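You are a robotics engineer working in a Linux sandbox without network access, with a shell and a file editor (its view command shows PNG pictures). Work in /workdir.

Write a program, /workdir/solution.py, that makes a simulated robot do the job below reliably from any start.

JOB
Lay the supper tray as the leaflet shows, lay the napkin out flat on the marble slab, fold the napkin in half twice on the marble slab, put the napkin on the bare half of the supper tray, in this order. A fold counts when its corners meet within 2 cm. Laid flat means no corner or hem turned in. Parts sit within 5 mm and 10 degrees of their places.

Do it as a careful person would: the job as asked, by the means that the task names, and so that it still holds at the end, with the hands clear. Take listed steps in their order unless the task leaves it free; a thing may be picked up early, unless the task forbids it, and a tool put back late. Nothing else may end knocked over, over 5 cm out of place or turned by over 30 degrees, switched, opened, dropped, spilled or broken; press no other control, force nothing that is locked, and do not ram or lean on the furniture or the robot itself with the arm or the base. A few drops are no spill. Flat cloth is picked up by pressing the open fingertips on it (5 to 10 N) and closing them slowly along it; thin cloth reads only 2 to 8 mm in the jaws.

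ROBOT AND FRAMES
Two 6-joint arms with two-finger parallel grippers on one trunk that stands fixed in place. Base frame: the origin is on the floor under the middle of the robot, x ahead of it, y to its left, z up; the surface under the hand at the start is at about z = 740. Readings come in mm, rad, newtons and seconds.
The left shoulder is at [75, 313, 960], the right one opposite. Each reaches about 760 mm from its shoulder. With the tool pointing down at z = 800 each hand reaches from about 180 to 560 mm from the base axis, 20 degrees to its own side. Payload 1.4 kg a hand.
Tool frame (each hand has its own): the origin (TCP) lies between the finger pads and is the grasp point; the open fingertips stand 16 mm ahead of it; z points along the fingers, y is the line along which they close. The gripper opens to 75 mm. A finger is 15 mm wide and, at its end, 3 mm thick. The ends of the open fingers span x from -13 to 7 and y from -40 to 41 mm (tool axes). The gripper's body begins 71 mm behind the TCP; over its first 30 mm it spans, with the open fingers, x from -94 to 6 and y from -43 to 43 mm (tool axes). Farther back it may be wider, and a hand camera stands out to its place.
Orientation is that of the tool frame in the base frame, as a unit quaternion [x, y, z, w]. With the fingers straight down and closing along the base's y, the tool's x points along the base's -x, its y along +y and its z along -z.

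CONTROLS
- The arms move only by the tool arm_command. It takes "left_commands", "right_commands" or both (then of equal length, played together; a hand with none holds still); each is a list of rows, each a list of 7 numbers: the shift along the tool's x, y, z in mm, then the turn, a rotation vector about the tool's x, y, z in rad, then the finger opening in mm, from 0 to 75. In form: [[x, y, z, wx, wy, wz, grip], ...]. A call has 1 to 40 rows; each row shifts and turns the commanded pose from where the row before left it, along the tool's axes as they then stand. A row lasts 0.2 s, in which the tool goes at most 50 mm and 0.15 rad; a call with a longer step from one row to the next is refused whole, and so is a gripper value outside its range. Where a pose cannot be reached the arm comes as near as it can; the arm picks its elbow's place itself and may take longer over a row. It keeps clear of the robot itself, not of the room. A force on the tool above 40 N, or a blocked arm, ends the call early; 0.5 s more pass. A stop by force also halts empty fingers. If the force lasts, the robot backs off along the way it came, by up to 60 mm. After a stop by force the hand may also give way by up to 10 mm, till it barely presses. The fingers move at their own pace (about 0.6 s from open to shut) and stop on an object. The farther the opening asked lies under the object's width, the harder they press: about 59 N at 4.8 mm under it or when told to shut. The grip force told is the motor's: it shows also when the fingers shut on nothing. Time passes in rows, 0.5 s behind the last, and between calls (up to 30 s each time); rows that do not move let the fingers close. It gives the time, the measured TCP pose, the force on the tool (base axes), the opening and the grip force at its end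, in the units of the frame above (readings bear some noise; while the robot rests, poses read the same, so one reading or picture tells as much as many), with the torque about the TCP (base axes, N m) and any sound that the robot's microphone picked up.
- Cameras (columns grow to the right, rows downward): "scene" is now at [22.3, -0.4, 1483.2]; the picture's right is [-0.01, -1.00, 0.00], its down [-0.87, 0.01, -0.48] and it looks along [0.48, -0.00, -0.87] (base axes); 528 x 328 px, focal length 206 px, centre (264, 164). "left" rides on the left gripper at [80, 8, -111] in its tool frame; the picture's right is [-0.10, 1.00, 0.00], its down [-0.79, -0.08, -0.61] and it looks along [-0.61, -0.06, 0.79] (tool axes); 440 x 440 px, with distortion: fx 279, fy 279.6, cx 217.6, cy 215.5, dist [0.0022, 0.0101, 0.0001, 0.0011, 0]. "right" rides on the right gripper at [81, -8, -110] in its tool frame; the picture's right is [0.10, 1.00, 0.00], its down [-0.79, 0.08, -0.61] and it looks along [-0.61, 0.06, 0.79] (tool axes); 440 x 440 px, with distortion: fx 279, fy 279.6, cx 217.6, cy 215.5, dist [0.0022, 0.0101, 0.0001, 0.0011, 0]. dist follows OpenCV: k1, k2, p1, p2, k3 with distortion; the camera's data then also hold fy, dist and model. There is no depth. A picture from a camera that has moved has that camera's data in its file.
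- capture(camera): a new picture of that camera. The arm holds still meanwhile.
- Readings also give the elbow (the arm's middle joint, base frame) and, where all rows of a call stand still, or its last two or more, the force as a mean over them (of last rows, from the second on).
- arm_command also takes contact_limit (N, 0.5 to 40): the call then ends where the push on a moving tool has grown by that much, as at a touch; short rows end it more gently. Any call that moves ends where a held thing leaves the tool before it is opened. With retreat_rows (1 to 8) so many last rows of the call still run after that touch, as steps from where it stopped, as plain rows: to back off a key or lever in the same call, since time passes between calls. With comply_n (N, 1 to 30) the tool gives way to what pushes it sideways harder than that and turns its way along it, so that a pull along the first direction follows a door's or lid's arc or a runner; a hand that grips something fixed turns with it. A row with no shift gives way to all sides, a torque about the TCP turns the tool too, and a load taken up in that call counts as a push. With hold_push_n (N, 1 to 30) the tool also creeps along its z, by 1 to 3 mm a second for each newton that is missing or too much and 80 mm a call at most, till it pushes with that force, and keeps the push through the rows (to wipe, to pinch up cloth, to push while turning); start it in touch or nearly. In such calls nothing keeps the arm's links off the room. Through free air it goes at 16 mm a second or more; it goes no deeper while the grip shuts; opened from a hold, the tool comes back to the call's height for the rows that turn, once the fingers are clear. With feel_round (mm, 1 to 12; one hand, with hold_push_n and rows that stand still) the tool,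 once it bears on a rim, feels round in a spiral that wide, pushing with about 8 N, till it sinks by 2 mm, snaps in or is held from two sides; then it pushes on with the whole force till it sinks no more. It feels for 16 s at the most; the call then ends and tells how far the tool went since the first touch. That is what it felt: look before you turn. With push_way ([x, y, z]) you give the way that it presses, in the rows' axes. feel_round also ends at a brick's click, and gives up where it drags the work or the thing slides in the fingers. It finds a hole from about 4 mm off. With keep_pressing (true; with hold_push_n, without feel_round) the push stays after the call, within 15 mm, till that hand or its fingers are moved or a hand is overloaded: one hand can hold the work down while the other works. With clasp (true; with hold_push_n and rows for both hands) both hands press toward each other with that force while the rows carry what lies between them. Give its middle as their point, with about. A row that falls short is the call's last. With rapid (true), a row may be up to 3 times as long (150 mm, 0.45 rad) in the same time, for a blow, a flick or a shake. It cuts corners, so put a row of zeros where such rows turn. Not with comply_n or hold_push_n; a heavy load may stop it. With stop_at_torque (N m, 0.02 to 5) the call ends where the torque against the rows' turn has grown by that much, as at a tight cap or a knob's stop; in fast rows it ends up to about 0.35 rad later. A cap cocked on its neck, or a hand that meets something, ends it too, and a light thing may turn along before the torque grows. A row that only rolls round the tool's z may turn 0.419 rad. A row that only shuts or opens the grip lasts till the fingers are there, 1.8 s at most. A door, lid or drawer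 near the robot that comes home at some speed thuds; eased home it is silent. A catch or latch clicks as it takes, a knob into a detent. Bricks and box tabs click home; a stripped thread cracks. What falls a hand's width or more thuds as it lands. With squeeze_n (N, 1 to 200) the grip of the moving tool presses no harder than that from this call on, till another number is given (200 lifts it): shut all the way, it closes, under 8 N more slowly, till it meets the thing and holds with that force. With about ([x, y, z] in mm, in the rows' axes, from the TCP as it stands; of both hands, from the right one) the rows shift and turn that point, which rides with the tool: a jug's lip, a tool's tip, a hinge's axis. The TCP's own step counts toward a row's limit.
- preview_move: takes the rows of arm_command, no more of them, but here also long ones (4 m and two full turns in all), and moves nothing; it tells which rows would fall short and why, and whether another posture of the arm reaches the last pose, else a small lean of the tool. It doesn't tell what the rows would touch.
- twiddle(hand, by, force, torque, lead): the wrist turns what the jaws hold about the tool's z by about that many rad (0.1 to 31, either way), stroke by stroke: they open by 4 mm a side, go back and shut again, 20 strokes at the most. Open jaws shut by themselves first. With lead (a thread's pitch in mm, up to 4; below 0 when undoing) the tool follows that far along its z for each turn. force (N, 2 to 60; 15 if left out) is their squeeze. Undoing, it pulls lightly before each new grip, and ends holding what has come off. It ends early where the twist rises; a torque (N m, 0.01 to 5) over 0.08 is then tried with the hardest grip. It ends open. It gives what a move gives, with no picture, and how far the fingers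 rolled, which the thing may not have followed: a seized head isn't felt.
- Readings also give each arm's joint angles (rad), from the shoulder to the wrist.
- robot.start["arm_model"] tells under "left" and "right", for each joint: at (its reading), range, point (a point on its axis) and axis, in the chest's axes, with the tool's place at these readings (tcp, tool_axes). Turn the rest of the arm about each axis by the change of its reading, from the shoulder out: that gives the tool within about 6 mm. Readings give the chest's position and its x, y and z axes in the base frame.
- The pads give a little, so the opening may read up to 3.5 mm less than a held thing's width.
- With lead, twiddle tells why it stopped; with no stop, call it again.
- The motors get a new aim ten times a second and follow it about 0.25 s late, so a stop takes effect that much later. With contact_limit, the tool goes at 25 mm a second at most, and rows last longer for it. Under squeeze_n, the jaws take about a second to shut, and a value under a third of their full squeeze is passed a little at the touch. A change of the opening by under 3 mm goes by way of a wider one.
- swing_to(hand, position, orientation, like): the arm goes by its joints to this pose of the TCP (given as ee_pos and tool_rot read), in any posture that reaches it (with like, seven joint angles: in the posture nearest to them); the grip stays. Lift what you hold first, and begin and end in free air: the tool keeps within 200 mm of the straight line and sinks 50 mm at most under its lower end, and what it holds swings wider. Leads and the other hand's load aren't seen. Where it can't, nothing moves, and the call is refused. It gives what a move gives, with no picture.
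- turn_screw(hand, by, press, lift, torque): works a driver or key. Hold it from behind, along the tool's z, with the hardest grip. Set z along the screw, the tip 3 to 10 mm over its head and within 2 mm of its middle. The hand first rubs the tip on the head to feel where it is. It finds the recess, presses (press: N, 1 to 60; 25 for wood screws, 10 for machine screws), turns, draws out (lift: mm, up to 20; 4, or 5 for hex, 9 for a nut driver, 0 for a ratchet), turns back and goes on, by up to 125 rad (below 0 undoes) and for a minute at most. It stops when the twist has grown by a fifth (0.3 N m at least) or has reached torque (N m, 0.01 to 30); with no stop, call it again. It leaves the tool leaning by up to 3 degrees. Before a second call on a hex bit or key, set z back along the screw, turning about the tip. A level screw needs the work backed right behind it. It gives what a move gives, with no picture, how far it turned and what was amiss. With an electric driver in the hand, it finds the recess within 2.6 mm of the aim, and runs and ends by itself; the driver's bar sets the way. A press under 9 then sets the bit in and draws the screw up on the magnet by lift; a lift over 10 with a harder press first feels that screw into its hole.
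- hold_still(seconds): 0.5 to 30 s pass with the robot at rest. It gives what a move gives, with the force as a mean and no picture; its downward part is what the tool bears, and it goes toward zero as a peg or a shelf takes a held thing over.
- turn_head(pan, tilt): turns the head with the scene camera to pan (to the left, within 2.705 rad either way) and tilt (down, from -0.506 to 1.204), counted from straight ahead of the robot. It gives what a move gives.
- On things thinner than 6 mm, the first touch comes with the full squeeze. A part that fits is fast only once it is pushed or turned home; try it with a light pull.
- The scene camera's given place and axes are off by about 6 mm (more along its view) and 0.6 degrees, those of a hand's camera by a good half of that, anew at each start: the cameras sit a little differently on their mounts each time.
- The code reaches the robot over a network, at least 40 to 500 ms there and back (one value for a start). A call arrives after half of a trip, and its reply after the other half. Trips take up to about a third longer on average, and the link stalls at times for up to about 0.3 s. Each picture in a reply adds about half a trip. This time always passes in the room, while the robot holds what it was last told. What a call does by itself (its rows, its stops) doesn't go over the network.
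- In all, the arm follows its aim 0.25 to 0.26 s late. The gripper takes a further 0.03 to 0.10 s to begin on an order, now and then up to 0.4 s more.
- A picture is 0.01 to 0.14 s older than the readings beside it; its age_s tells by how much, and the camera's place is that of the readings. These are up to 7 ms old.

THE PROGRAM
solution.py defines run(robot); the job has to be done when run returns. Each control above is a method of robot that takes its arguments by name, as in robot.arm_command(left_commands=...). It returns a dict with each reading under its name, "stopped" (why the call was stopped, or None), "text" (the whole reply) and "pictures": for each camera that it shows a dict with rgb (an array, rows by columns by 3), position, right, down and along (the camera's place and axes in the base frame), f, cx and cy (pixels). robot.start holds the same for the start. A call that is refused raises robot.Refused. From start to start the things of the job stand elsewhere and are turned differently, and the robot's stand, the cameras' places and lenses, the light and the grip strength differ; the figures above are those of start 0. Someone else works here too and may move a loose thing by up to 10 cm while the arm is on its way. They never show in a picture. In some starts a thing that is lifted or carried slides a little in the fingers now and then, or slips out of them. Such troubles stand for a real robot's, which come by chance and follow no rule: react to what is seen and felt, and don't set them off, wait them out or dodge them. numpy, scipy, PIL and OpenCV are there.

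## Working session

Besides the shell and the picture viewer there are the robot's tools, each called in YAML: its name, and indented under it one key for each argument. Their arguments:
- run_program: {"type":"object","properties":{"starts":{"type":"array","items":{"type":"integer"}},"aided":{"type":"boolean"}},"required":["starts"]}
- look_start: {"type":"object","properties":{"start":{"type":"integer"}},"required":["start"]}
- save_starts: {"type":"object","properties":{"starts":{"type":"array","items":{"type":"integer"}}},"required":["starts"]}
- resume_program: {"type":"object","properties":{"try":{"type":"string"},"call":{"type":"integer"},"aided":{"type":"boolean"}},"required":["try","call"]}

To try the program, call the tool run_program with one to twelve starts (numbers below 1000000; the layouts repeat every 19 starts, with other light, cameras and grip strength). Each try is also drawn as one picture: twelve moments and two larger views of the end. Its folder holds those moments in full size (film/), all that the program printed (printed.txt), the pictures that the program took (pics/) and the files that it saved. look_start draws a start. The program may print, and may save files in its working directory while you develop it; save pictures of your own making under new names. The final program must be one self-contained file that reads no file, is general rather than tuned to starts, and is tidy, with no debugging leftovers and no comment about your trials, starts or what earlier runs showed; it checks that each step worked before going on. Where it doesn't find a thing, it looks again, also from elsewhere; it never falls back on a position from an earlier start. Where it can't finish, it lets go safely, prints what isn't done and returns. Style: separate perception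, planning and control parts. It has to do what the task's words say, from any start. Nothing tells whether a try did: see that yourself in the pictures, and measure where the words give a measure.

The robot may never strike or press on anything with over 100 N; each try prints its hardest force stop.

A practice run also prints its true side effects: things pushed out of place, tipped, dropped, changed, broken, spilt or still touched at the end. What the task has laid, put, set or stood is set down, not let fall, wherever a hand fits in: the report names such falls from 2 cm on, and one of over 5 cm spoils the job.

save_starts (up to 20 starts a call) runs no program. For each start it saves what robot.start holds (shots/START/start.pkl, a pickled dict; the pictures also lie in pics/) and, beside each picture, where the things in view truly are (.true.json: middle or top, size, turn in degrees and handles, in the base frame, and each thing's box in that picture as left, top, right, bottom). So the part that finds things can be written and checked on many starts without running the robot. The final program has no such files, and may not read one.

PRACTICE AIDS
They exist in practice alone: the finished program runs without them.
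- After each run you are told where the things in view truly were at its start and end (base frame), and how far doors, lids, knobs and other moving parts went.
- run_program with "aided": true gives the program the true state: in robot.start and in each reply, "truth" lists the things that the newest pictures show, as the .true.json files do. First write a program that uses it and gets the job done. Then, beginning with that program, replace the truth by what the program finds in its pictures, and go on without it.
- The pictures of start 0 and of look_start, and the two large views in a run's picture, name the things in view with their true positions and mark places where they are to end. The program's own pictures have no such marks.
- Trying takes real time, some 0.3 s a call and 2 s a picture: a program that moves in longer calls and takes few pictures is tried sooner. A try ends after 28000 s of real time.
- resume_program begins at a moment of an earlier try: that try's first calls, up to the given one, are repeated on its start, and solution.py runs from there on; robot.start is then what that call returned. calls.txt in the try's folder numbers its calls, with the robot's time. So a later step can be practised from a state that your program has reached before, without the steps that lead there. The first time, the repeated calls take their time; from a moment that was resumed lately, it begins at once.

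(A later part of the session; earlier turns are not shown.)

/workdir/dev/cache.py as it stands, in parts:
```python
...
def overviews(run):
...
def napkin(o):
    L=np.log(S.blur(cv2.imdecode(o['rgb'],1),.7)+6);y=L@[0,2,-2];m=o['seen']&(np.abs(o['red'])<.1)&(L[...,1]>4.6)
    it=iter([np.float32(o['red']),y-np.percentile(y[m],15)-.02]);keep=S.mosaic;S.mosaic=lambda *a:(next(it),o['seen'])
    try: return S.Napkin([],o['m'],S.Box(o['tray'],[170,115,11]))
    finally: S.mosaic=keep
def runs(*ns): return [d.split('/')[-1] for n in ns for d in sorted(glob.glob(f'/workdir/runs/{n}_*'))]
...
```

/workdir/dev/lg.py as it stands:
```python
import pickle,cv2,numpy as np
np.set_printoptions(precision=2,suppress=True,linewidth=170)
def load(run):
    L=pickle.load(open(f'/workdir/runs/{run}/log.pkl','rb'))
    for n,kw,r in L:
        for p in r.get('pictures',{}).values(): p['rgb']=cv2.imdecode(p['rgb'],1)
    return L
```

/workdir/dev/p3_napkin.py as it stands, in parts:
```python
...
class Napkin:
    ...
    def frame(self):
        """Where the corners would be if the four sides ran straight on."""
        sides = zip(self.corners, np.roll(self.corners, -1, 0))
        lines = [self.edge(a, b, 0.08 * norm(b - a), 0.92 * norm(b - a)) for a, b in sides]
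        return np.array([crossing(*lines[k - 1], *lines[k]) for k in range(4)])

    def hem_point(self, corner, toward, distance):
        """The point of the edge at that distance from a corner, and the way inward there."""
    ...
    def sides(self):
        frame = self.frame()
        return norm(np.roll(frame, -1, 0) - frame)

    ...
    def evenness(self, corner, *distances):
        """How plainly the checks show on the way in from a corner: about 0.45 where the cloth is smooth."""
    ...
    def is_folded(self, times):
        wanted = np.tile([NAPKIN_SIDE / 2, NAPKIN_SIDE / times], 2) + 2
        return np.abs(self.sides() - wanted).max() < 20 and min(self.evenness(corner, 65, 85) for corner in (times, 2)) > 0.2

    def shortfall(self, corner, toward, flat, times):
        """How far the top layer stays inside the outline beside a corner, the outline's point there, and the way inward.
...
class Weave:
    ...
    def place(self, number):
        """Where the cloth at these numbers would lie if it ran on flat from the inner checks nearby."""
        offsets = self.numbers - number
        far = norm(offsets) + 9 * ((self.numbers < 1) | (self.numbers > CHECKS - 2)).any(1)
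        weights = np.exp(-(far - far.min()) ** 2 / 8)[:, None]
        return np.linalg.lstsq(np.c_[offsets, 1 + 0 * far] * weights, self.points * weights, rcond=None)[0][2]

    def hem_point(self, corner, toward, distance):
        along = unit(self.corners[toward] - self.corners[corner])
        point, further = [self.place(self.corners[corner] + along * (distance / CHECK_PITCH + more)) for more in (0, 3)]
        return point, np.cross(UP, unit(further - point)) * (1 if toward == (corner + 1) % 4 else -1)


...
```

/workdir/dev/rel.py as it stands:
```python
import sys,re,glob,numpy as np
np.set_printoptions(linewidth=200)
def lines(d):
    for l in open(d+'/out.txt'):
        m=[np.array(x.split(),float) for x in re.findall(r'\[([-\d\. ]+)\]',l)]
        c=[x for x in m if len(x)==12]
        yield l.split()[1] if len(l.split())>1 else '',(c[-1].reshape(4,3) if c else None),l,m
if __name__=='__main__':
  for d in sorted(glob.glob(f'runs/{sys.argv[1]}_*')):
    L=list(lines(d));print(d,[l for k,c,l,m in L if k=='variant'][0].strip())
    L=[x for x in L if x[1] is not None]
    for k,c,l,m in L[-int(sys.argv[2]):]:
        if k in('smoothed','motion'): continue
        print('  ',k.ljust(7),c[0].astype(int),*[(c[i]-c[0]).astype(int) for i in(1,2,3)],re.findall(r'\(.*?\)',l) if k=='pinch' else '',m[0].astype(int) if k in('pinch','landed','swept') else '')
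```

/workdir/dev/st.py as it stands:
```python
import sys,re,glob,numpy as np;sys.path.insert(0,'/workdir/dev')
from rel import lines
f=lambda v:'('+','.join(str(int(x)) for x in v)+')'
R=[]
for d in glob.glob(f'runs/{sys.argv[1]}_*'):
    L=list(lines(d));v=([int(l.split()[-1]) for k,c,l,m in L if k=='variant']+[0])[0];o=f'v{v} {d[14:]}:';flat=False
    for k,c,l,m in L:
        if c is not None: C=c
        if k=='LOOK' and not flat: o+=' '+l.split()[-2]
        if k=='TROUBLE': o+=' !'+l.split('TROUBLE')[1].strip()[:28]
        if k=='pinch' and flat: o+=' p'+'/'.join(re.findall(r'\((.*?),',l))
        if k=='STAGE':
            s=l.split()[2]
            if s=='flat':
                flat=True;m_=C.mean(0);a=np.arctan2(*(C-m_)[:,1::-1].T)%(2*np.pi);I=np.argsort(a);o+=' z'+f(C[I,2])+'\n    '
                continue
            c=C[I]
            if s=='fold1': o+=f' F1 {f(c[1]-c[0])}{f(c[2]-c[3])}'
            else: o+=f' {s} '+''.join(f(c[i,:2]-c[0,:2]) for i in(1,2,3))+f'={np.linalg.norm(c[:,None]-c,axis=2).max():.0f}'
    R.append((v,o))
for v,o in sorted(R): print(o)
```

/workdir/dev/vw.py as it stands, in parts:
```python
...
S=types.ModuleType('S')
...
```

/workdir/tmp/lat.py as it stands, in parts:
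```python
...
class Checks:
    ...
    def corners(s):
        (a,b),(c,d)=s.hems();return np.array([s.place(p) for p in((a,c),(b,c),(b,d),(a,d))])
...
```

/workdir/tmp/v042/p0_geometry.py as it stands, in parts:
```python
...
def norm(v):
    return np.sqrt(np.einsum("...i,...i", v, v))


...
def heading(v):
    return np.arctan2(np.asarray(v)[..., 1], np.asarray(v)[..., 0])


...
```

```bash
cd /workdir; grep -n -A14 "def crease" runs/033_start40/solution.py; python3 dev/st.py 033 | grep F1 | cut -c1-200; cat dev/fr.py
```

```text
2059:    def crease(self, start, end, distances, depth):
2060-        """Presses the fold between two corners flat, which also draws its layers even."""
2061-        arms = [self.hands.left]
2062-        for distance in distances:
2063-            point, inward = self.napkin.hem_point(start, end, distance)
2064-            self.hands.rub(arms, self.hands.plan_touches(arms, [(point + depth * inward, np.cross(UP, inward), None)], PRESS, 10), 8)
2065-            self.hands.shift(arms, 45 * UP, 12)
2066-
2067-    def move_to_tray(self, opening, diagonal):
2068-        hands, arms, frame, bare = self.hands, [self.hands.left], self.napkin.frame(), self.tray.point([-64, 0, 0])
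2069-        point, inward = self.napkin.hem_point(0, 1, norm(frame[1] - frame[0]) / 2)
2070-        ahead, reach = way(-np.pi / 2), NAPKIN_SIDE / 4
2071-        if diagonal:
2072-            point, inward, ahead, reach = frame[0], unit(frame[2] - frame[0]), way(-0.75 * np.pi), 1.41 * reach
2073-        wish = point + (opening / 2 - 11) * inward, inward, (bare, heading(-ahead))
     p2.0/1.9 F1 (-19,-18,16)(-3,1,16) F1 (-20,-20,15)(-2,1,17) p2.4 fold2 (-22,-23)(-54,-10)(-109,-88)=141 creased (-22,-22)(-54,-9)(-111,-84)=139 p1.9 tray (-17,-21)(-39,-4)(-81,-122)=147
     p1.8/1.7 F1 (-5,-10,11)(-8,-1,0) F1 (-6,-9,11)(-7,0,1) p2.5 fold2 (-7,-12)(9,6)(-46,-71)=100 creased (-8,-13)(9,6)(-44,-67)=97 p2.0 tray (-13,-13)(1,5)(-52,-44)=82
     p1.8/1.9 F1 (-13,17,-4)(3,8,13) F1 (-17,16,-5)(2,6,11) p2.5 fold2 (-15,16)(-20,13)(-17,-5)=24 creased (-15,16)(-19,13)(-16,-5)=23 p3.9 tray (-16,7)(-15,4)(-15,-11)=19
     p1.9/1.9 F1 (-15,10,1)(11,12,0) F1 (-19,13,0)(10,10,3) p2.2 fold2 (-19,13)(5,-6)(-14,-8)=31 creased (-19,13)(5,-5)(-13,-8)=30 p3.4 tray (-18,3)(-1,-10)(-24,-23)=34
     p1.7/1.9 F1 (12,-11,4)(7,4,16) F1 (6,-14,3)(-2,-1,16) p1.7
     p2.1/2.1 F1 (5,11,3)(51,30,-11) F1 (2,13,2)(50,30,-13) p2.1 fold2 (3,15)(-5,-10)(-45,-16)=57 creased (2,17)(-3,-9)(-43,-16)=56 p1.5 tray (5,22)(0,-6)(-43,-15)=61
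     p2.3/1.8 F1 (-1,4,0)(18,10,2) F1 (-1,4,0)(18,11,3) p2.5
     p1.7/2.1 F1 (-9,-7,17)(-4,-5,10) F1 (-9,-7,17)(-4,-5,10) p1.9
     p1.7/1.7 F1 (-4,10,0)(23,14,-3) F1 (-5,10,0)(19,11,-2) p2.4 fold2 (-4,9)(7,-7)(-7,-12)=27 creased (-3,9)(7,-8)(-6,-12)=27 ironed (-4,9)(7,-7)(-2,-8)=23 p3.4 tray (-2,4)(4,-12)(-3,-26)=31
     p1.8/1.8 F1 (-15,-3,13)(-1,-2,11) F1 (-15,-3,13)(-1,-2,11) p2.4 fold2 (-15,-2)(2,5)(3,-5)=19 creased (-15,-3)(3,3)(3,-6)=19 ironed (-9,4)(4,5)(9,-5)=20 p2.1 tray (-11,-2)(-1,0)(7,-6)=19
     p1.8/1.8 F1 (-12,-10,9)(9,7,0) F1 (-12,-9,9)(10,6,0) p3.2 fold2 (-13,-9)(-1,7)(-11,7)=24 creased (-13,-10)(-1,5)(-10,6)=24 ironed (-14,-11)(1,12)(-6,11)=28 p2.4 tray (-15,-12)(-1,8)(-5,9)=26
# fr.py NNN after_stage keyword k offset cols scale starts.. : raw pictures at the k-th log line with the keyword after a stage
import sys;sys.path.insert(0,'/workdir/dev')
from vw import *
n,stage,key,k,off,cols,sc=sys.argv[1:8];ims=[]
for d in sorted(glob.glob(f'/workdir/runs/{n}_*')):
    r=d.split('/')[-1]
    if sys.argv[8:] and r[9:] not in sys.argv[8:]: continue
    try:
        t=open(d+'/out.txt').read().split('STAGE '+stage)[1].split('\n')[1:];c=[int(l.split()[0]) for l in t if key in l][int(k)]
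        L=[l for l in pickle.load(open(d+'/log.pkl','rb')) if not l[0].startswith('note')]
    except Exception as e: continue
    p=[l for l in L[:c+1] if l[2]['pictures']][-1-int(off)];im=cv2.imdecode(list(p[2]['pictures'].values())[0]['rgb'],1)
    im=cv2.resize(im,None,fx=float(sc),fy=float(sc),interpolation=cv2.INTER_CUBIC);cv2.putText(im,r[9:],(3,16),0,.6,(0,255,0),2);ims.append(im)
save(ims,int(cols))
```

```bash
cd /workdir; python3 - <<'E'
import sys,glob,numpy as np
sys.path.insert(0,'dev')
from rel import lines
R=[]
for n in('042','044','047','048'):
  for d in sorted(glob.glob(f'runs/{n}_*')):
    I=None
    for k,c,l,m in lines(d):
        if c is not None: C=c;last=l;mm=m
        if k=='STAGE' and 'flat' in l and I is None: I=np.argsort(np.arctan2(*(C-C.mean(0))[:,1::-1].T)%(2*np.pi));continue
        if k=='STAGE' and 'fold1' in l:
            f=C[I];y=(f[0]-f[3])*[1,1,0];y/=np.linalg.norm(y);x=np.array([y[1],-y[0],0])
            R.append(((f[1]-f[0])@x,(f[2]-f[3])@x,float(last.split()[-1])-740,*mm[0][[2,0]],*f[:,2],int(d[14:])));break
for r in sorted(R): print(''.join(f'{v:5.0f}' for v in r))
E
```

```text
  -77   37   22  132  130    8    8    5   12  212
  -75   30   20  131  133    1    9    2    8  368
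  -19    4   15  145  144    1    1   13   15  114
  -15    6   16  150  140    2    1   11    8  236
  -13    1   16  148  145    7    3    8    5  115
  -13    3   15  149  140    3    1   14   11  216
  -12   -9   15  148  144    6    3   13    9  331
  -10    7   27  145  140    1    2   10    9  211
  -10   -5   26  143  144    4    2    4    6  132
  -10   -3   15  144  149    2    2    4   15  330
   -9    8   16  144  139    2    2   16    6  129
   -9   13   21  144  140    1    1   14    7  130
   -8   -1   22  144  138    1    1   18    7  230
   -7    9   16  145  141    2    2   12    4  235
   -6   27   22  134  148    1    1   12    8  120
   -6   10   21  141  139    3    3    8    7  369
   -5   13   16  145  140    1    3    2    4  388
   -5    5   16  146  136    1    3   16    7  345
   -4    9   21  145  135    1    1    9    9  344
   -4    3   22  144  139    1    1   15    7  254
   -3   -2   15  142  149    2    3   15    8  126
   -3   -1   22  144  135    1    1    2    7  119
   -1   11   22  147  138    1    1   11    7  273
   -1   -4   22  139  143    1    2   12    7  293
   -1    7   22  149  135    1    1    7    2  387
   -1   -4   23  143  146    1    2   14   11  350
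    0   -3   22  142  147    1    2   13    6  325
    0   17   21  139  137    1    1    8    8  118
    1   11   16  144  134    1    1    8   10  382
    2   28   16  146  131    1    1    1    1  312
    2   -2   22  142  142    2    3   16   13  231
    2    7   22  142  136    1    1   17    8  274
    4   11   21  140  136    1    1   12    9  217
    5   -2   22  138  148    1    2   13   12  364
    5   14   23  136  138    1    1   12    3  349
    5   -5   21  137  147    1    1    6    7  288
    5   -2   21  140  146    1    5    6    7  311
    5   -3   20  137  143    1    1   15    7  255
    6   10   15  143  141    1    1   11    9  306
    7    1   16  147  134    1    4    1    1  287
    8   40   21  139  139    3    1   10   13  307
    9    2   19  138  138    8    2   10    6  123
   12   17   18  139  142    4    1    4    9  292
   16   16   22  141  135    3    1    5    6  363
   19   13   17  147  130    3    1   13    6  326
   20 -212   33   43  292    3   12   19   10  125
   22   24   18  146  139    1    2    1   11  383
```

```bash
cd /workdir; cat dev/cache.py dev/vw.py; cat > dev/t_m.py <<'E'
import sys,glob,re,numpy as np
sys.path.insert(0,'/workdir/dev')
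from rel import lines
R=[]
for n in sys.argv[1:]:
  for d in sorted(glob.glob(f'/workdir/runs/{n}_*')):
    I=None;e={}
    for k,c,l,m in lines(d):
        if c is not None: C=c
        if k=='STAGE' and 'flat' in l and I is None: I=np.argsort(np.arctan2(*(C-C.mean(0))[:,1::-1].T)%(2*np.pi));continue
        if I is None: continue
        c=C[I]
        if 'fold2' not in e:
            if k=='LOOK': e['prev']=e.get('last');e['last']=c
            if k=='pinch': e['p']=float(re.findall(r'\((.*?),',l)[0]),m[0],c
            if k=='landed': e['l']=m[0],c
            if k=='watch': e['w']=m[0]
        if k=='STAGE': e.setdefault(l.split()[2],c)
    if 'ironed' not in e: continue
    c=e['prev'];y=(c[0]-c[3])*[1,1,0];y/=np.linalg.norm(y);x=np.array([y[1],-y[0],0])
    op,tp,cp=e['p'];tl,cl=e['l'];f=e['fold2'];g=e['ironed']
    u=[(c[2]-tp)@x,(c[3]-tp)@x];v=[(cl[0]-tl)@x,(cl[1]-tl)@x]
    R.append((d[14:17]+d[23:],[op*10,*u,*v,max(v)-max(u),np.mean(v)-np.mean(u),e['w']@x[:2],(f[2]-tl)@x,(f[3]-tl)@x,(f[2]+f[3]-f[0]-f[1])@x/2,(f[2]+f[3]-f[0]-f[1])@y/2,(g[2]+g[3]-g[0]-g[1])@x/2,(g[2]+g[3]-g[0]-g[1])@y/2,(cl[0]-tl)@y,(f[2]-tl)@y,(f[3]-tl)@y,(f[0]-c[0])@y,np.linalg.norm(g[:,None]-g,axis=2).max()]))
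print('        op  uC  uD  vA  vB dmax dmean trk| C-t D-t| dx  dy|iron dx dy| yA  yC  yD slide max')
for nm,a in sorted(R,key=lambda r:r[1][6]): print(nm.ljust(6),''.join(f'{v:4.0f}'+'|'*(i in(7,9,11,13)) for i,v in enumerate(a)))
A=np.array([a for _,a in R if a[-1]<35]);print(np.round(A.mean(0)),np.round(A.std(0)),sep='\n')
E
python3 dev/t_m.py 042 044 047 048
```

```text
# cached overview mosaics: (run, call, stage, Napkin-like data, true corners, open)
import sys;sys.path.insert(0,'/workdir/dev')
from vw import *
class FarTray:
    def distance(s,p): return np.full(p.shape[:-1],99.)
def overviews(run):
    f=f'/workdir/tmp/o_{run}.pkl'
    if not os.path.exists(f):
        out=[]
        for i,vs,m,C,o in looks(run):
            g=S.Grid(m-260,m+260);pts=g.points(m[2]+3);red,seen=S.mosaic(vs,pts,lambda v:v.redness);rgb=np.uint8(S.mosaic(vs,pts,lambda v:v.rgb)[0])
            out.append(dict(run=run,call=i,m=m,C=C,open=o,red=np.float16(red),seen=seen,rgb=cv2.imencode('.jpg',rgb)[1],tray=np.array(vs[-1].truth['supper tray']['centre']),eye=[v.place for v in vs]))
        pickle.dump(out,open(f,'wb'))
    O=pickle.load(open(f,'rb'));st={int(l.split()[0]):l.split()[2] for l in open(f'/workdir/runs/{run}/out.txt') if ' STAGE ' in l}
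    for o in O: o['stage']=st.get(o['call'],'')
    return O
def napkin(o):
    L=np.log(S.blur(cv2.imdecode(o['rgb'],1),.7)+6);y=L@[0,2,-2];m=o['seen']&(np.abs(o['red'])<.1)&(L[...,1]>4.6)
    it=iter([np.float32(o['red']),y-np.percentile(y[m],15)-.02]);keep=S.mosaic;S.mosaic=lambda *a:(next(it),o['seen'])
    try: return S.Napkin([],o['m'],S.Box(o['tray'],[170,115,11]))
    finally: S.mosaic=keep
def runs(*ns): return [d.split('/')[-1] for n in ns for d in sorted(glob.glob(f'/workdir/runs/{n}_*'))]
if __name__=='__main__':
    for r in runs(*sys.argv[1:]): overviews(r)
# offline: calibrated Views of a run
import sys,pickle,importlib,types;sys.path.insert(0,'/workdir/dev')
from lg import *
import glob,os
S=types.ModuleType('S')
exec(compile(''.join(open(f).read() for f in sorted(glob.glob('/workdir/dev/p[0-9]*.py'))),'S','exec'),S.__dict__)
S.P=lambda *a:print(*a,end=' ')
def views(run,base=None):
    L=load(run);B=load(base) if base else L
    M={s:S.ArmModel(B[0][2],s) for s in('left','right')};er=[kw for n,kw,r in B if n=='note:models'][-1]
    old=len(er['left']['errors'])<22
    for s in M: M[s].errors=M[s].errors if old else er[s]['errors']
    V={};i=-1;T={}
    for n,kw,r in L:
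        if n.startswith('note'): continue
        i+=1;T={**T,**{t['name']:t for t in r.get('truth') or []}}
        if n=='capture' and kw['camera']!='scene':
            s=kw['camera'];v=V[i]=S.View(r['pictures'][s],M[s],np.array(last[s+'_joint angles'])[S.JOINTS],last[s+'_opening']);v.truth=T
        elif 'left_joint angles' in r: last=r
    for s in M: M[s].white=S.find_white([V[k] for k in V if k<=37 and V[k].model.side==s])
    cf=f'/workdir/tmp/e_{run}.pkl'
    if old and os.path.exists(cf):
        for s,e in pickle.load(open(cf,'rb')).items(): M[s].errors=e
        for w in V.values(): w.locate()
    elif old:
        W=[V[k] for k in V if k<=37];cal=S.Calibration(M.values())
        for w in W: cal.add(w)
        for m in M.values(): cal.tips[m.side]=S.find_fingertips([w for w in W if w.model is m and w.opening>70])
        cal.solve();tb=S.Table(W);cal.decks=[tb.board,S.Box(tb.tray.middle-[0,0,7],[160,105,4],tb.tray.axes)];cal.solve((2,1.2,.8,.6,.6,.6))
        for w in V.values(): w.locate()
        pickle.dump({s:M[s].errors for s in M},open(cf,'wb'))
    return V
def top(im): return np.ascontiguousarray(im[::-1,::-1])
def save(ims,cols,name='a'):
    ims=[np.dstack([i]*3) if i.ndim==2 else i for i in ims];h=max(i.shape[0] for i in ims);w=max(i.shape[1] for i in ims)
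    ims=[np.pad(i,((0,h-i.shape[0]),(0,w-i.shape[1]),(0,0))) for i in ims]
    while len(ims)%cols: ims.append(ims[0]*0)
    cv2.imwrite(f'/workdir/tmp/{name}.png',np.uint8(np.vstack([np.hstack(ims[i:i+cols]) for i in range(0,len(ims),cols)]))[...,::-1])
def looks(run):
    """(call, views, middle, true corners) of each overview; cached"""
    L=load(run);V=views(run);i=-1;out=[]
    for n,kw,r in L:
        if not n.startswith('note'): i+=1
        if n=='note:napkin':
            vs=[V[k] for k in sorted(V) if k<=i][-kw['count']:];out.append((i,vs,out[-1][2] if kw['slab'] is None else kw['slab'],np.array(vs[-1].truth['napkin']['own_corners']),vs[-1].truth['napkin']['lies_open']))
    return out
        op  uC  uD  vA  vB dmax dmean trk| C-t D-t| dx  dy|iron dx dy| yA  yC  yD slide max
042114   23  78  74  59  39 -19 -27   2|  56  40|  -0 -36|  -4 -48|  38  46 -34  12  87
048387   22  50  72  51  41 -21 -15   0|  50  74|  16 -24|  16 -19|  36  15  -2 -14  45
042129   23  72  64  62  50 -10 -12  -0|  49  47|  -8  -5|  -3  -3|  46  56  37  17  21
042115   20  76  75  73  58  -3 -10   3|  69  76|   7  -1|  10  -1|  28  37  26  -4  25
048364   23  50  76  61  45 -14  -9   2|  51  78|  11 -18|  12 -18|  32  25   1  -9  45
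042123   22  70  68  57  67  -3  -7   3|  72   4| -25 -35| -29 -37|  34  35 -43  -4 113
044255   19  66  69  59  62  -7  -7  -2|  63  71|   6 -16|   9 -16|  35  29  -2 -14  41
047293   22  65  69  62  61  -6  -5   1|  60  52|  -6 -23|   5 -13|  29  32 -18 -10  31
047326   22  70  56  49  67  -2  -5   1|  38  15| -32 -54|   1  -1|  49   1 -16   3  20
048363   24  67  38  56  40 -10  -4  -1|  55  30|  -6 -16|   7  -3|  32  31  12  -2  17
047311   23  67  69  62  68  -1  -3  -0|  65  69|   3 -17|   7 -14|  35  17  17  -8  30
044211   27  69  62  67  58  -1  -3  -2|  65  47|  -7  -9|  -3 -11|  27  29  10  -5  28
048383   24  73  49  49  69  -4  -2   0|  77  54|   7   0|  15  10|  34  35  36  -1  33
042132   25  67  72  74  63   1  -2  -1|  63  65|  -4  -2|  -1   4|  25  24  23  -7  11
048344   22  68  59  65  62  -3  -0  -1|  43  49| -18  -8|  -2  -3|  24  22  15  -4   9
044254   31  60  58  60  57   0  -0   1|  59  58|   0   0|   1   2|  25  32  28  -5  10
044273   30  65  55  61  60  -4   0  -1|  60  45|  -8  -5|  -3  -1|  29  29  26  -8  11
042126   35  69  71  72  70   1   1  -0|  68  71|  -1   2|   0   3|  25  31  27  -2   6
044217   29  66  56  61  64  -2   2  -1|  62  50|  -7  -8|  -3  -2|  32  22  24  -6  11
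042120   26  77  50  69  61  -8   2  -2|  77  41|  -6 -12|   2  -8|  23  14  17   1  38
047331   24  64  73  77  66   4   3  -2|  55  71|  -8  -2|  -5   1|  33  37  24  -6  24
048350   24  63  66  69  67   3   4  -2|  55  67|  -8  -6|   6  -3|  31  34  15  -8  24
048382   24  68  57  66  66  -2   4  -1|  67  51|  -7   3|  -2   4|  23  27  34  -3  11
047330   23  57  60  68  57   8   4  -0|  51  64|  -5  -9|  -2  -7|  35  38  14  -2  28
042119   23  57  58  64  60   6   4  10|  65  54|  -3   1|   3   1|  38  42  40  -9  11
047325   20  61  64  67  68   4   5  -1|  63  60|  -6 -19|   1 -16|  25  28 -15  -2  37
048345   22  62  57  67  62   5   5   2|  62  54|  -6   1|  -2   2|  34  41  36  -6   7
047312   23  78  47  68  69  -9   6  -3|  77  49|  -5 -10|  -1  -7|  32  20  25  -8  25
044231   27  59  61  65  68   7   6   1|  60  52| -11   1|  -5   5|  31  40  28  -7  10
044230   25  55  56  67  58  11   7   1|  63  53|  -4   2|   4   1|  20  31  26   1  13
042118   31  76  59  74  75  -2   7  -0|  74  53| -11   4|  -8   7|  22  31  29  -1  23
044274   38  64  58  67  69   5   7   0|  65  58|  -7  -1|  -4   2|  34  38  29 -11   8
048388   32  66  53  71  65   4   8  -3|  63  53| -10   0|  -7   4|  30  35  29  -3  14
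044236   31  67  61  80  65  13   9  -4|  58  54| -16   4| -13   6|  27  39  32  -5  24
044235   38  62  47  68  61   6   9  -1|  57  37| -17   1|  -8   5|  37  46  38  -2  22
047288   22  46  43  49  61  15  11   4|  -1  10| -51 -71| -11 -29|  45 -33 -29 -10  51
047306   29  66  56  71  77  11  12   1|  69  65|  -7   0|  -6   3|  30  33  28  -2  11
044216   22  52  47  69  57  17  14   1|  46  57| -12  -4|  -9  -0|  35  42  23  -5  25
047287   22  59  58  69  75  16  14   1|  58  60| -13  -9|  -8  -5|  28  23   2  -5  26
042130   19  68  55  80  70  12  14  -4|  52  46| -27  -2| -17   1|  33  42  30 -15  23
047292   24  54  37  56  67  14  17   3|  48  35| -21   7| -14  19|  32  53  25 -10  33
048369   28  38  57  73  65  16  22  -4|  30  53| -28   2| -24   5|  31  39  24 -11  45
048349   21  51  -6  56  47   6  29  -2|  30  -9| -41  -4| -25  -3|  46  68  14  -5  43
042125   18-148  64  30  46 -17  80   0|-118  44| -76 -79| -71 -66|  38 -93  -3   1 198
[26. 65. 58. 66. 64.  3.  3. -0. 60. 53. -8. -5. -2.  0. 31. 33. 23. -5. 19.]
[ 5.  6.  9.  7.  7.  7.  7.  2.  9. 12.  8. 11.  7.  6.  6. 10. 13.  5.  8.]
```

```bash
cd /workdir/dev; cat > t_m2.py <<'E'
from cache import *
import re
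from rel import lines
R=[]
for r in runs(*sys.argv[1:]):
    d='/workdir/runs/'+r
    if not os.path.exists(d+'/log.pkl'): continue
    I=None;e={}
    for k,c,l,m in lines(d):
        if c is not None: C=c
        if k=='STAGE' and 'flat' in l and I is None: I=np.argsort(np.arctan2(*(C-C.mean(0))[:,1::-1].T)%(2*np.pi));continue
        if I is None: continue
        c=C[I]
        if 'fold2' not in e:
            if k=='LOOK': e['prev']=e.get('last');e['last']=c,int(l.split()[0])
            if k=='pinch': e['p']=float(re.findall(r'\((.*?),',l)[0]),m[0],c
            if k=='landed': e['l']=m[0],c
            if k=='watch': e['w']=m[0]
        if k=='STAGE': e.setdefault(l.split()[2],c)
    if 'ironed' not in e: continue
    A=overviews(r);fl=[o for o in A if o['stage']=='flat'][0];N=napkin(fl);C=fl['C'];W=np.array([N.weave.place(c) for c in N.weave.corners]);off=((W[2]-C[I[0]])+(W[1]-C[I[3]]))/2;off[2]=0
    c,call=e['prev'];N=napkin([o for o in A if o['call']==call][0])
    y=(c[0]-c[3])*[1,1,0];y/=np.linalg.norm(y);x=np.array([y[1],-y[0],0])
    op,tp,cp=e['p'];tl,cl=e['l'];f=e['fold2'];g=e['ironed']
    (p,i),(q,j)=N.hem_point(0,1,76),N.hem_point(3,2,76);F=N.frame()
    um=(c[2]+c[3])/2+off;vm=(c[0]+c[1])/2+off
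    p=p+26*i;q=q+35*j
    R.append((r[:3]+r[9:],[off[0],(um-p)@x,(um-tp)@x,(um-F[0])@x,(um-N.corners[0])@x,(um-(F[0]+F[1])/2)@x,57*i@x,(vm-q)@x,((cl[0]+cl[1])/2+off-tl)@x,(vm-F[3])@x,(vm-N.corners[3])@x,(vm-(F[3]+F[2])/2)@x,57*j@x,(g[2]+g[3]-g[0]-g[1])@x/2,np.linalg.norm(g[:,None]-g,axis=2).max()]))
print('       off|uplan tip  F0  c0  mid ang|vplan tip  F3  c3 mid ang|  dx max')
for nm,a in sorted(R,key=lambda r:r[1][-2]): print(nm.ljust(6),''.join(f'{v:4.0f}'+'|'*(i in(0,6,12)) for i,v in enumerate(a)))
A=np.array([a for _,a in R if a[-1]<42]);print(np.round(A.mean(0)),np.round(A.std(0),1),sep='\n')
for k in range(5):
    z=A[:,7+k]-A[:,1+k];print(k,z.mean().round(1),z.std().round(1),np.polyfit(z,A[:,-2],1).round(2),np.corrcoef(z,A[:,-2])[0,1].round(2))
pickle.dump(R,open('/workdir/tmp/m2.pkl','wb'))
E
python3 t_m2.py 042 044 047 048
```

```text
       off|uplan tip  F0  c0  mid ang|vplan tip  F3  c3 mid ang|  dx max
042125   16|  62 -26 148 131  21  32|  79  54  58 151  35   3| -71 198
042123   11|  71  80 150 148  79   3|  67  73 147 142  78  -3| -29 113
048349    4|  31  26  98  90  35 -16|  57  55 140 131  68  14| -25  43
048369    6|  56  54 140 137  66   7|  73  76 143 142  70  -2| -24  45
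042130    4|  67  66 141 139  71  -2|  66  79 153 141  81   5| -17  23
047292    3|  54  48 137 126  68   3|  68  65 146 140  77  -1| -14  33
044236    3|  67  66 146 142  75   0|  72  75 147 148  72   1| -13  24
047288    2|  50  47 129 127  59   3|  62  58 144 141  72   4| -11  51
044216    2|  57  52 141 132  73   1|  67  66 148 144  74   5|  -9  25
047287   -6|  52  53 132 127  64   5|  67  66 149 142  75  -2|  -8  26
044235    5|  62  58 142 136  72  -7|  69  68 147 146  74   4|  -8  22
042118    4|  68  71 142 144  73  -1|  65  78 150 140  80   3|  -8  23
048388    7|  66  67 150 143  80  -2|  73  75 152 150  79   1|  -7  14
047306    1|  65  62 145 142  73   1|  73  75 154 147  81  -2|  -6  11
047331    8|  76  76 149 148  77  -6|  78  79 155 154  80  -1|  -5  24
044231    6|  68  67 149 146  76   3|  75  73 151 149  81  -2|  -5  10
044274    4|  65  65 143 140  74  -1|  67  73 151 145  80  -1|  -4   8
042114    5|  70  82 149 147  75   1|  72  55 148 149  75   2|  -4  87
044211   -0|  64  65 146 142  77   3|  62  62 147 138  74   2|  -3  28
044273    2|  65  62 140 139  71  -2|  64  62 146 140  74   1|  -3  11
044217    1|  61  61 141 138  72   4|  64  63 148 141  78   1|  -3  11
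042129    3|  69  72 143 141  73  -2|  69  60 151 145  79   1|  -3  21
048345    2|  63  62 136 134  66  -7|  71  67 152 144  79   1|  -2   7
048382   -2|  60  60 141 136  72   1|  65  64 149 141  77  -0|  -2  11
047330    2|  62  61 141 135  67  -1|  69  65 147 143  74  -2|  -2  28
048344   -1|  64  64 144 140  75   0|  66  64 153 145  80  -1|  -2   9
042132   -2|  67  68 142 143  69  -2|  57  67 140 130  68   1|  -1  11
047312   -2|  65  60 137 135  71  -7|  64  66 144 143  73   4|  -1  25
042126   10|  75  80 153 152  77  -0|  80  81 156 152  84  -3|   0   6
047325    4|  72  67 148 147  73  -3|  75  72 151 148  80  -2|   1  37
047326    2|  65  65 141 140  75   3|  66  60 146 142  72   0|   1  20
044254    0|  61  59 139 135  68  -1|  63  59 147 141  74   1|   1  10
042120   -4|  47  59 131 124  57  -2|  65  60 145 141  78   6|   2  38
042119    7|  60  67 130 133  60  -1|  67  71 150 145  78   3|   3  11
044230   -4|  55  53 132 128  61   1|  60  60 150 140  78   1|   4  13
047293   -0|  68  66 145 144  72   1|  65  61 143 141  74  -3|   5  31
048350    4|  68  69 144 144  70  -1|  71  72 147 148  76   1|   6  24
048363   -5|  50  48 125 123  60  -9|  43  44 135 121  61  12|   7  17
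047311   -1|  67  67 142 143  68   0|  65  64 143 142  73  -3|   7  30
044255    1|  63  68 143 140  70   1|  63  61 144 140  75   2|   9  41
042115    9|  79  85 152 152  77  -3|  76  75 149 151  76  -0|  10  25
048364    4|  68  67 142 143  62   2|  62  58 140 137  68   1|  12  45
048383    3|  66  64 141 138  71  -2|  65  62 143 142  70   0|  15  33
048387    2|  64  63 136 140  63   5|  51  48 136 128  67  -1|  16  45
[  2.  64.  64. 142. 139.  71.  -1.  67.  67. 148. 143.  76.   1.  -1.  21.]
[3.8 6.7 7.6 6.  6.9 5.3 3.1 6.4 7.4 4.3 5.9 4.3 2.9 6.8 9.6]
0 3.0 5.7 [-0.44 -0.13] -0.36
1 3.1 6.7 [-0.74  0.81] -0.72
2 6.5 5.5 [-0.3   0.48] -0.24
3 4.4 6.1 [-0.3  -0.13] -0.27
4 5.3 5.7 [-0.05 -1.21] -0.04
```

```bash
cd /workdir/dev; python3 sv.py 044 ironed 105 105 1.7 4 211 255 216 236 235 273 254 231; cp ../tmp/a.png ../tmp/b.png; python3 sv.py 047 ironed 105 105 1.7 4 330 331 293 325; python3 -c "
import cv2,numpy as np
cv2.imwrite('../tmp/a.png',np.vstack([cv2.imread('../tmp/b.png'),cv2.imread('../tmp/a.png')]))"
```

```text
(no output)
```

View /workdir/tmp/a.png

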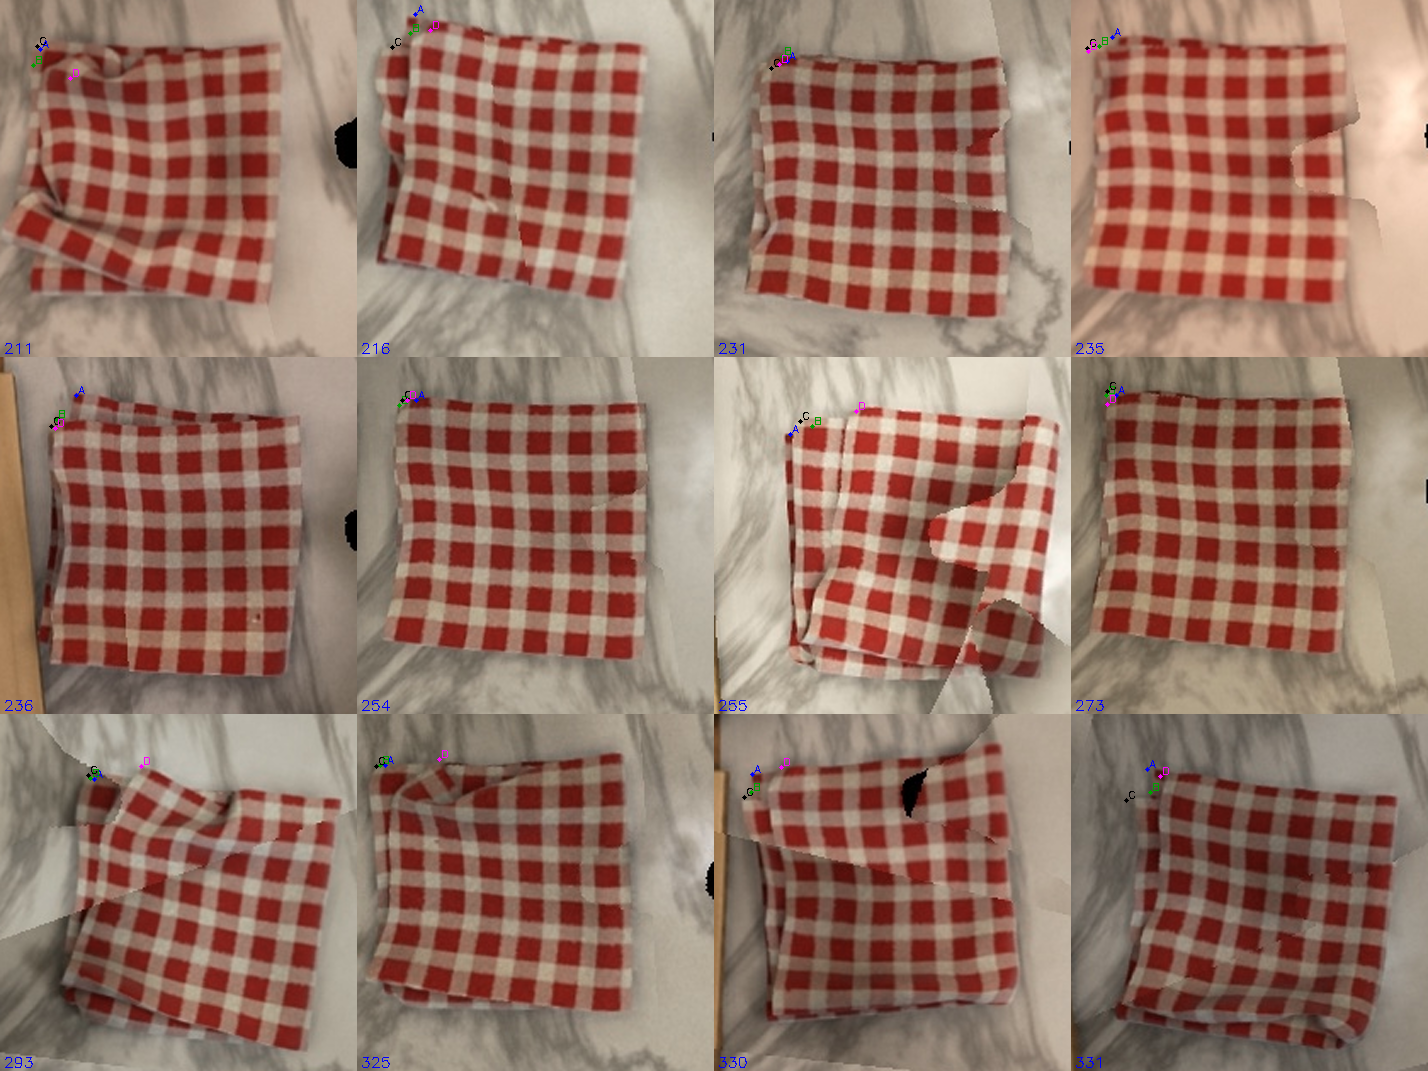

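```bash
cd /workdir/dev; cat > t_m3.py <<'E'
from cache import *
R=[]
for r in runs(*sys.argv[1:]):
    if not os.path.exists(f'/workdir/runs/{r}/log.pkl'): continue
    A=overviews(r);fl=[o for o in A if o['stage']=='flat'];f1=[o for o in A if o['stage']=='fold1']
    if not f1: continue
    N=napkin(fl[0]);flat=N.weave;C=fl[0]['C'];I=np.argsort(S.heading(C-C.mean(0))%(2*np.pi));W=np.array([N.weave.place(c) for c in N.weave.corners]);off=((W[2]-C[I[0]])+(W[1]-C[I[3]]))/2;off[2]=0
    N=napkin(f1[0]);c=f1[0]['C'][I]+off
    y=(c[0]-c[3])*[1,1,0];y/=np.linalg.norm(y);x=np.array([y[1],-y[0],0]);F=N.frame()
    um=(c[2]+c[3])/2;vm=(c[0]+c[1])/2
    g=[N.shortfall(*p,flat,1) for p in[(1,2),(2,1),(1,0),(2,3)]]
    R.append((r[:3]+r[9:],[(c[2]-c[3])@x,(F[0]-um)@x,(F[1]-um)@x,(N.hem_point(1,0,0)[0]-um)@x,g[0][0],(c[1]-c[0])@x,(F[3]-vm)@x,(F[2]-vm)@x,(N.hem_point(2,3,0)[0]-vm)@x,g[1][0],(c[2]-c[3])@y,g[2][0],(c[1]-c[0])@y,g[3][0],N.sides()[1],(g[3][1]-g[2][1])@y,N.is_folded(1),*[100*N.evenness(k,65,85) for k in(1,2)]]))
print('        eR  F0  F1  h1 gap|  eL  F3  F2  h2 gap|  yR gap  yL gap  w   w2')
for nm,a in sorted(R,key=lambda r:r[1][0]): print(nm.ljust(6),''.join(f'{v:4.0f}'+'|'*(i in(4,9)) for i,v in enumerate(a)))
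A=np.array([a for _,a in R if abs(a[0])<25 and abs(a[5])<25]);print(np.round(A.mean(0)),np.round(A.std(0),1),sep='\n')
D=A[:,6:10]-A[:,1:5]
for w in([1,0,0,0],[0,1,0,0],[0,0,1,0],[.5,.5,0,0],[.5,0,.5,0],[.3,0,.7,0],[0,0,1,-.3],[.3,0,.7,-.2],[.3,.7,0,-.2],[0,1,0,-.3]): z=D@w;print(w,z.mean().round(1),z.std().round(1))
E
python3 t_m3.py 042 044 047 048
```

```text
        eR  F0  F1  h1 gap|  eL  F3  F2  h2 gap|  yR gap  yL gap  w   w2
042125 -212-148 105  89 407|  20 -58 -11  -7 406| 108-179 -22 461 322 274   0  11  10
042132   -5-142   4   3   4| -10-140   4   4  11|  -3  -2   1  -1 290 293   1  47  48
047288   -5-147   2   1   6|   5-145  -6  -6  -1|   0  -2  -6   4 289 290   1  47  48
048350   -4-144   4   1  10|  -1-147  -5  -8   3|  -8  -1   1   3 292 294   1  47  48
044255   -3-143   2  -3   2|   5-144  -7  -3  -2|  -1  -3  -5   1 291 292   1  48  46
044231   -2-149  -4  -5  -2|   2-151 -10 -10  -1|   1  -0   4   1 293 294   1  46  49
048364   -2-144   7   3   0|   5-149 -10  -9  -2|  -3  -0   2   3 284 287   1  46  47
042126   -2-153  -1  -9   3|  -3-156 -13 -13   3|   6  -0   3  -1 287 289   1  45  45
044230   -1-132  11   6  -5|  -8-150  -6  -3   3|  11   2  13  -1 287 289   1  45  46
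042119   -1-130   9   2  -7|  -3-150  -6  -5   1|  10   7   6   1 298 295   1  41  48
042115    1-152  -3 -11   5| -13-149  -2  -3  17|   0   0   7  -0 289 290   1  45  48
042123    2-150  -8  -5  -3|   9-147  -9  -5  -3|  -6   1  -9   0 289 291   1  47  48
044254    3-139   4   4  -5|  -4-147  -2  -3   3|   6  -1  13   0 288 291   1  43  46
044216    3-142   0   1  -4| -13-143   5   3  14|   4  -0   6   2 297 296   1  43  45
042114    4-149  -2  -7   0| -19-148  -2   4  18|   5   4  11  -3 297 294   1  44  46
048345    5-136   3   1  -5|  -5-152  -6 -12   0|   8  -3   8   1 282 284   1  46  47
044236    6-146  -4   0  -0| -15-147   3   6  17|   5   3   9  -0 290 291   1  45  47
048387    7-143  -6   1   1|  -1-152  -4   3   3|   5   1   2   1 292 292   1  46  49
044274    7-143  -5   2  -2|   2-151  -9  -8  -1|   3   0   1   1 286 288   1  47  48
044211    7-146  -7   0  -0| -10-147  -2  -3   7|   6   6   5   1 290 292   1  45  48
042129    8-143  -3   1  -5|  -9-151  -7  -5   6|   9   3  12  -2 295 294   1  45  45
044235    9-150  -9  -2  -1|  -7-147  -2  -5  10|   2  -1  10   1 291 291   1  47  48
048344    9-144  -7  -0  -6|  -4-153  -7 -10   1|  10   7   7   1 284 286   1  40  49
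048369   10-148  -8  -6  -2|  -6-147  -5  -3   4|   5   4  12  -1 295 297   1  46  47
044217   11-141  -4  -3  -4|   4-148  -8  -6  -1|   6  -0  -2   0 288 288   1  45  47
044273   11-140  -2   1  -2|  -1-146  -1  -7   4|   4  -1   4   2 288 290   1  46  48
048382   11-141  -4  -1  -4|   1-149  -4  -8  -2|  12   6   9  -1 290 291   1  41  48
048388   13-150 -10  -2  -2|  -5-152  -5  -5   7|  11   6   3   1 289 290   1  38  47
042130   13-141  -1   7   1|  -9-153  -8  -2   8|  10   4  14   1 297 293   1  46  49
048349   14-147 -10   1  -1|   5-151 -14  -8  -1|   1  -0   2  -2 276 280   1  44  45
048363   16-133   5  12  -3|  16-140   1   4  -4|   7  -0  -7   7 285 285   1  26  47
047292   17-141   3   0  -9|  12-148  -7  -6  -6|   7   5   1   3 291 290   1  34  46
042118   17-142  -3   4  -5|   0-150 -10  -8  -0|  11   6  10  -0 289 291   1  42  46
048383   24-141  -0   5  -3|  22-143   3  -1  -2|  16  -4  -3   3 282 281   1  35  48
042120   27-131  18  13 -10|  -6-145 -12   3   4|  22   3   9   0 292 283   1  22  48
044212   37-147 -15   7   9| -77-102  27  34  -1|  34  -1  -1  -1 283 265   0  34   8
[   6. -143.   -1.    0.   -1.   -2. -148.   -5.   -4.    3.    5.    1.    4.    1.  289.  290.    1.   44.   47.]
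[7.2 5.4 5.4 4.6 3.9 8.8 3.6 4.6 4.7 6.2 5.4 3.2 6.  1.9 4.7 3.8 0.  4.5 1.2]
[1, 0, 0, 0] -4.8 5.8
[0, 1, 0, 0] -3.5 6.5
[0, 0, 1, 0] -4.4 5.7
[0.5, 0.5, 0, 0] -4.1 5.5
[0.5, 0, 0.5, 0] -4.6 5.1
[0.3, 0, 0.7, 0] -4.5 5.2
[0, 0, 1, -0.3] -5.9 5.0
[0.3, 0, 0.7, -0.2] -5.5 4.9
[0.3, 0.7, 0, -0.2] -4.9 5.4
[0, 1, 0, -0.3] -4.9 5.9
```

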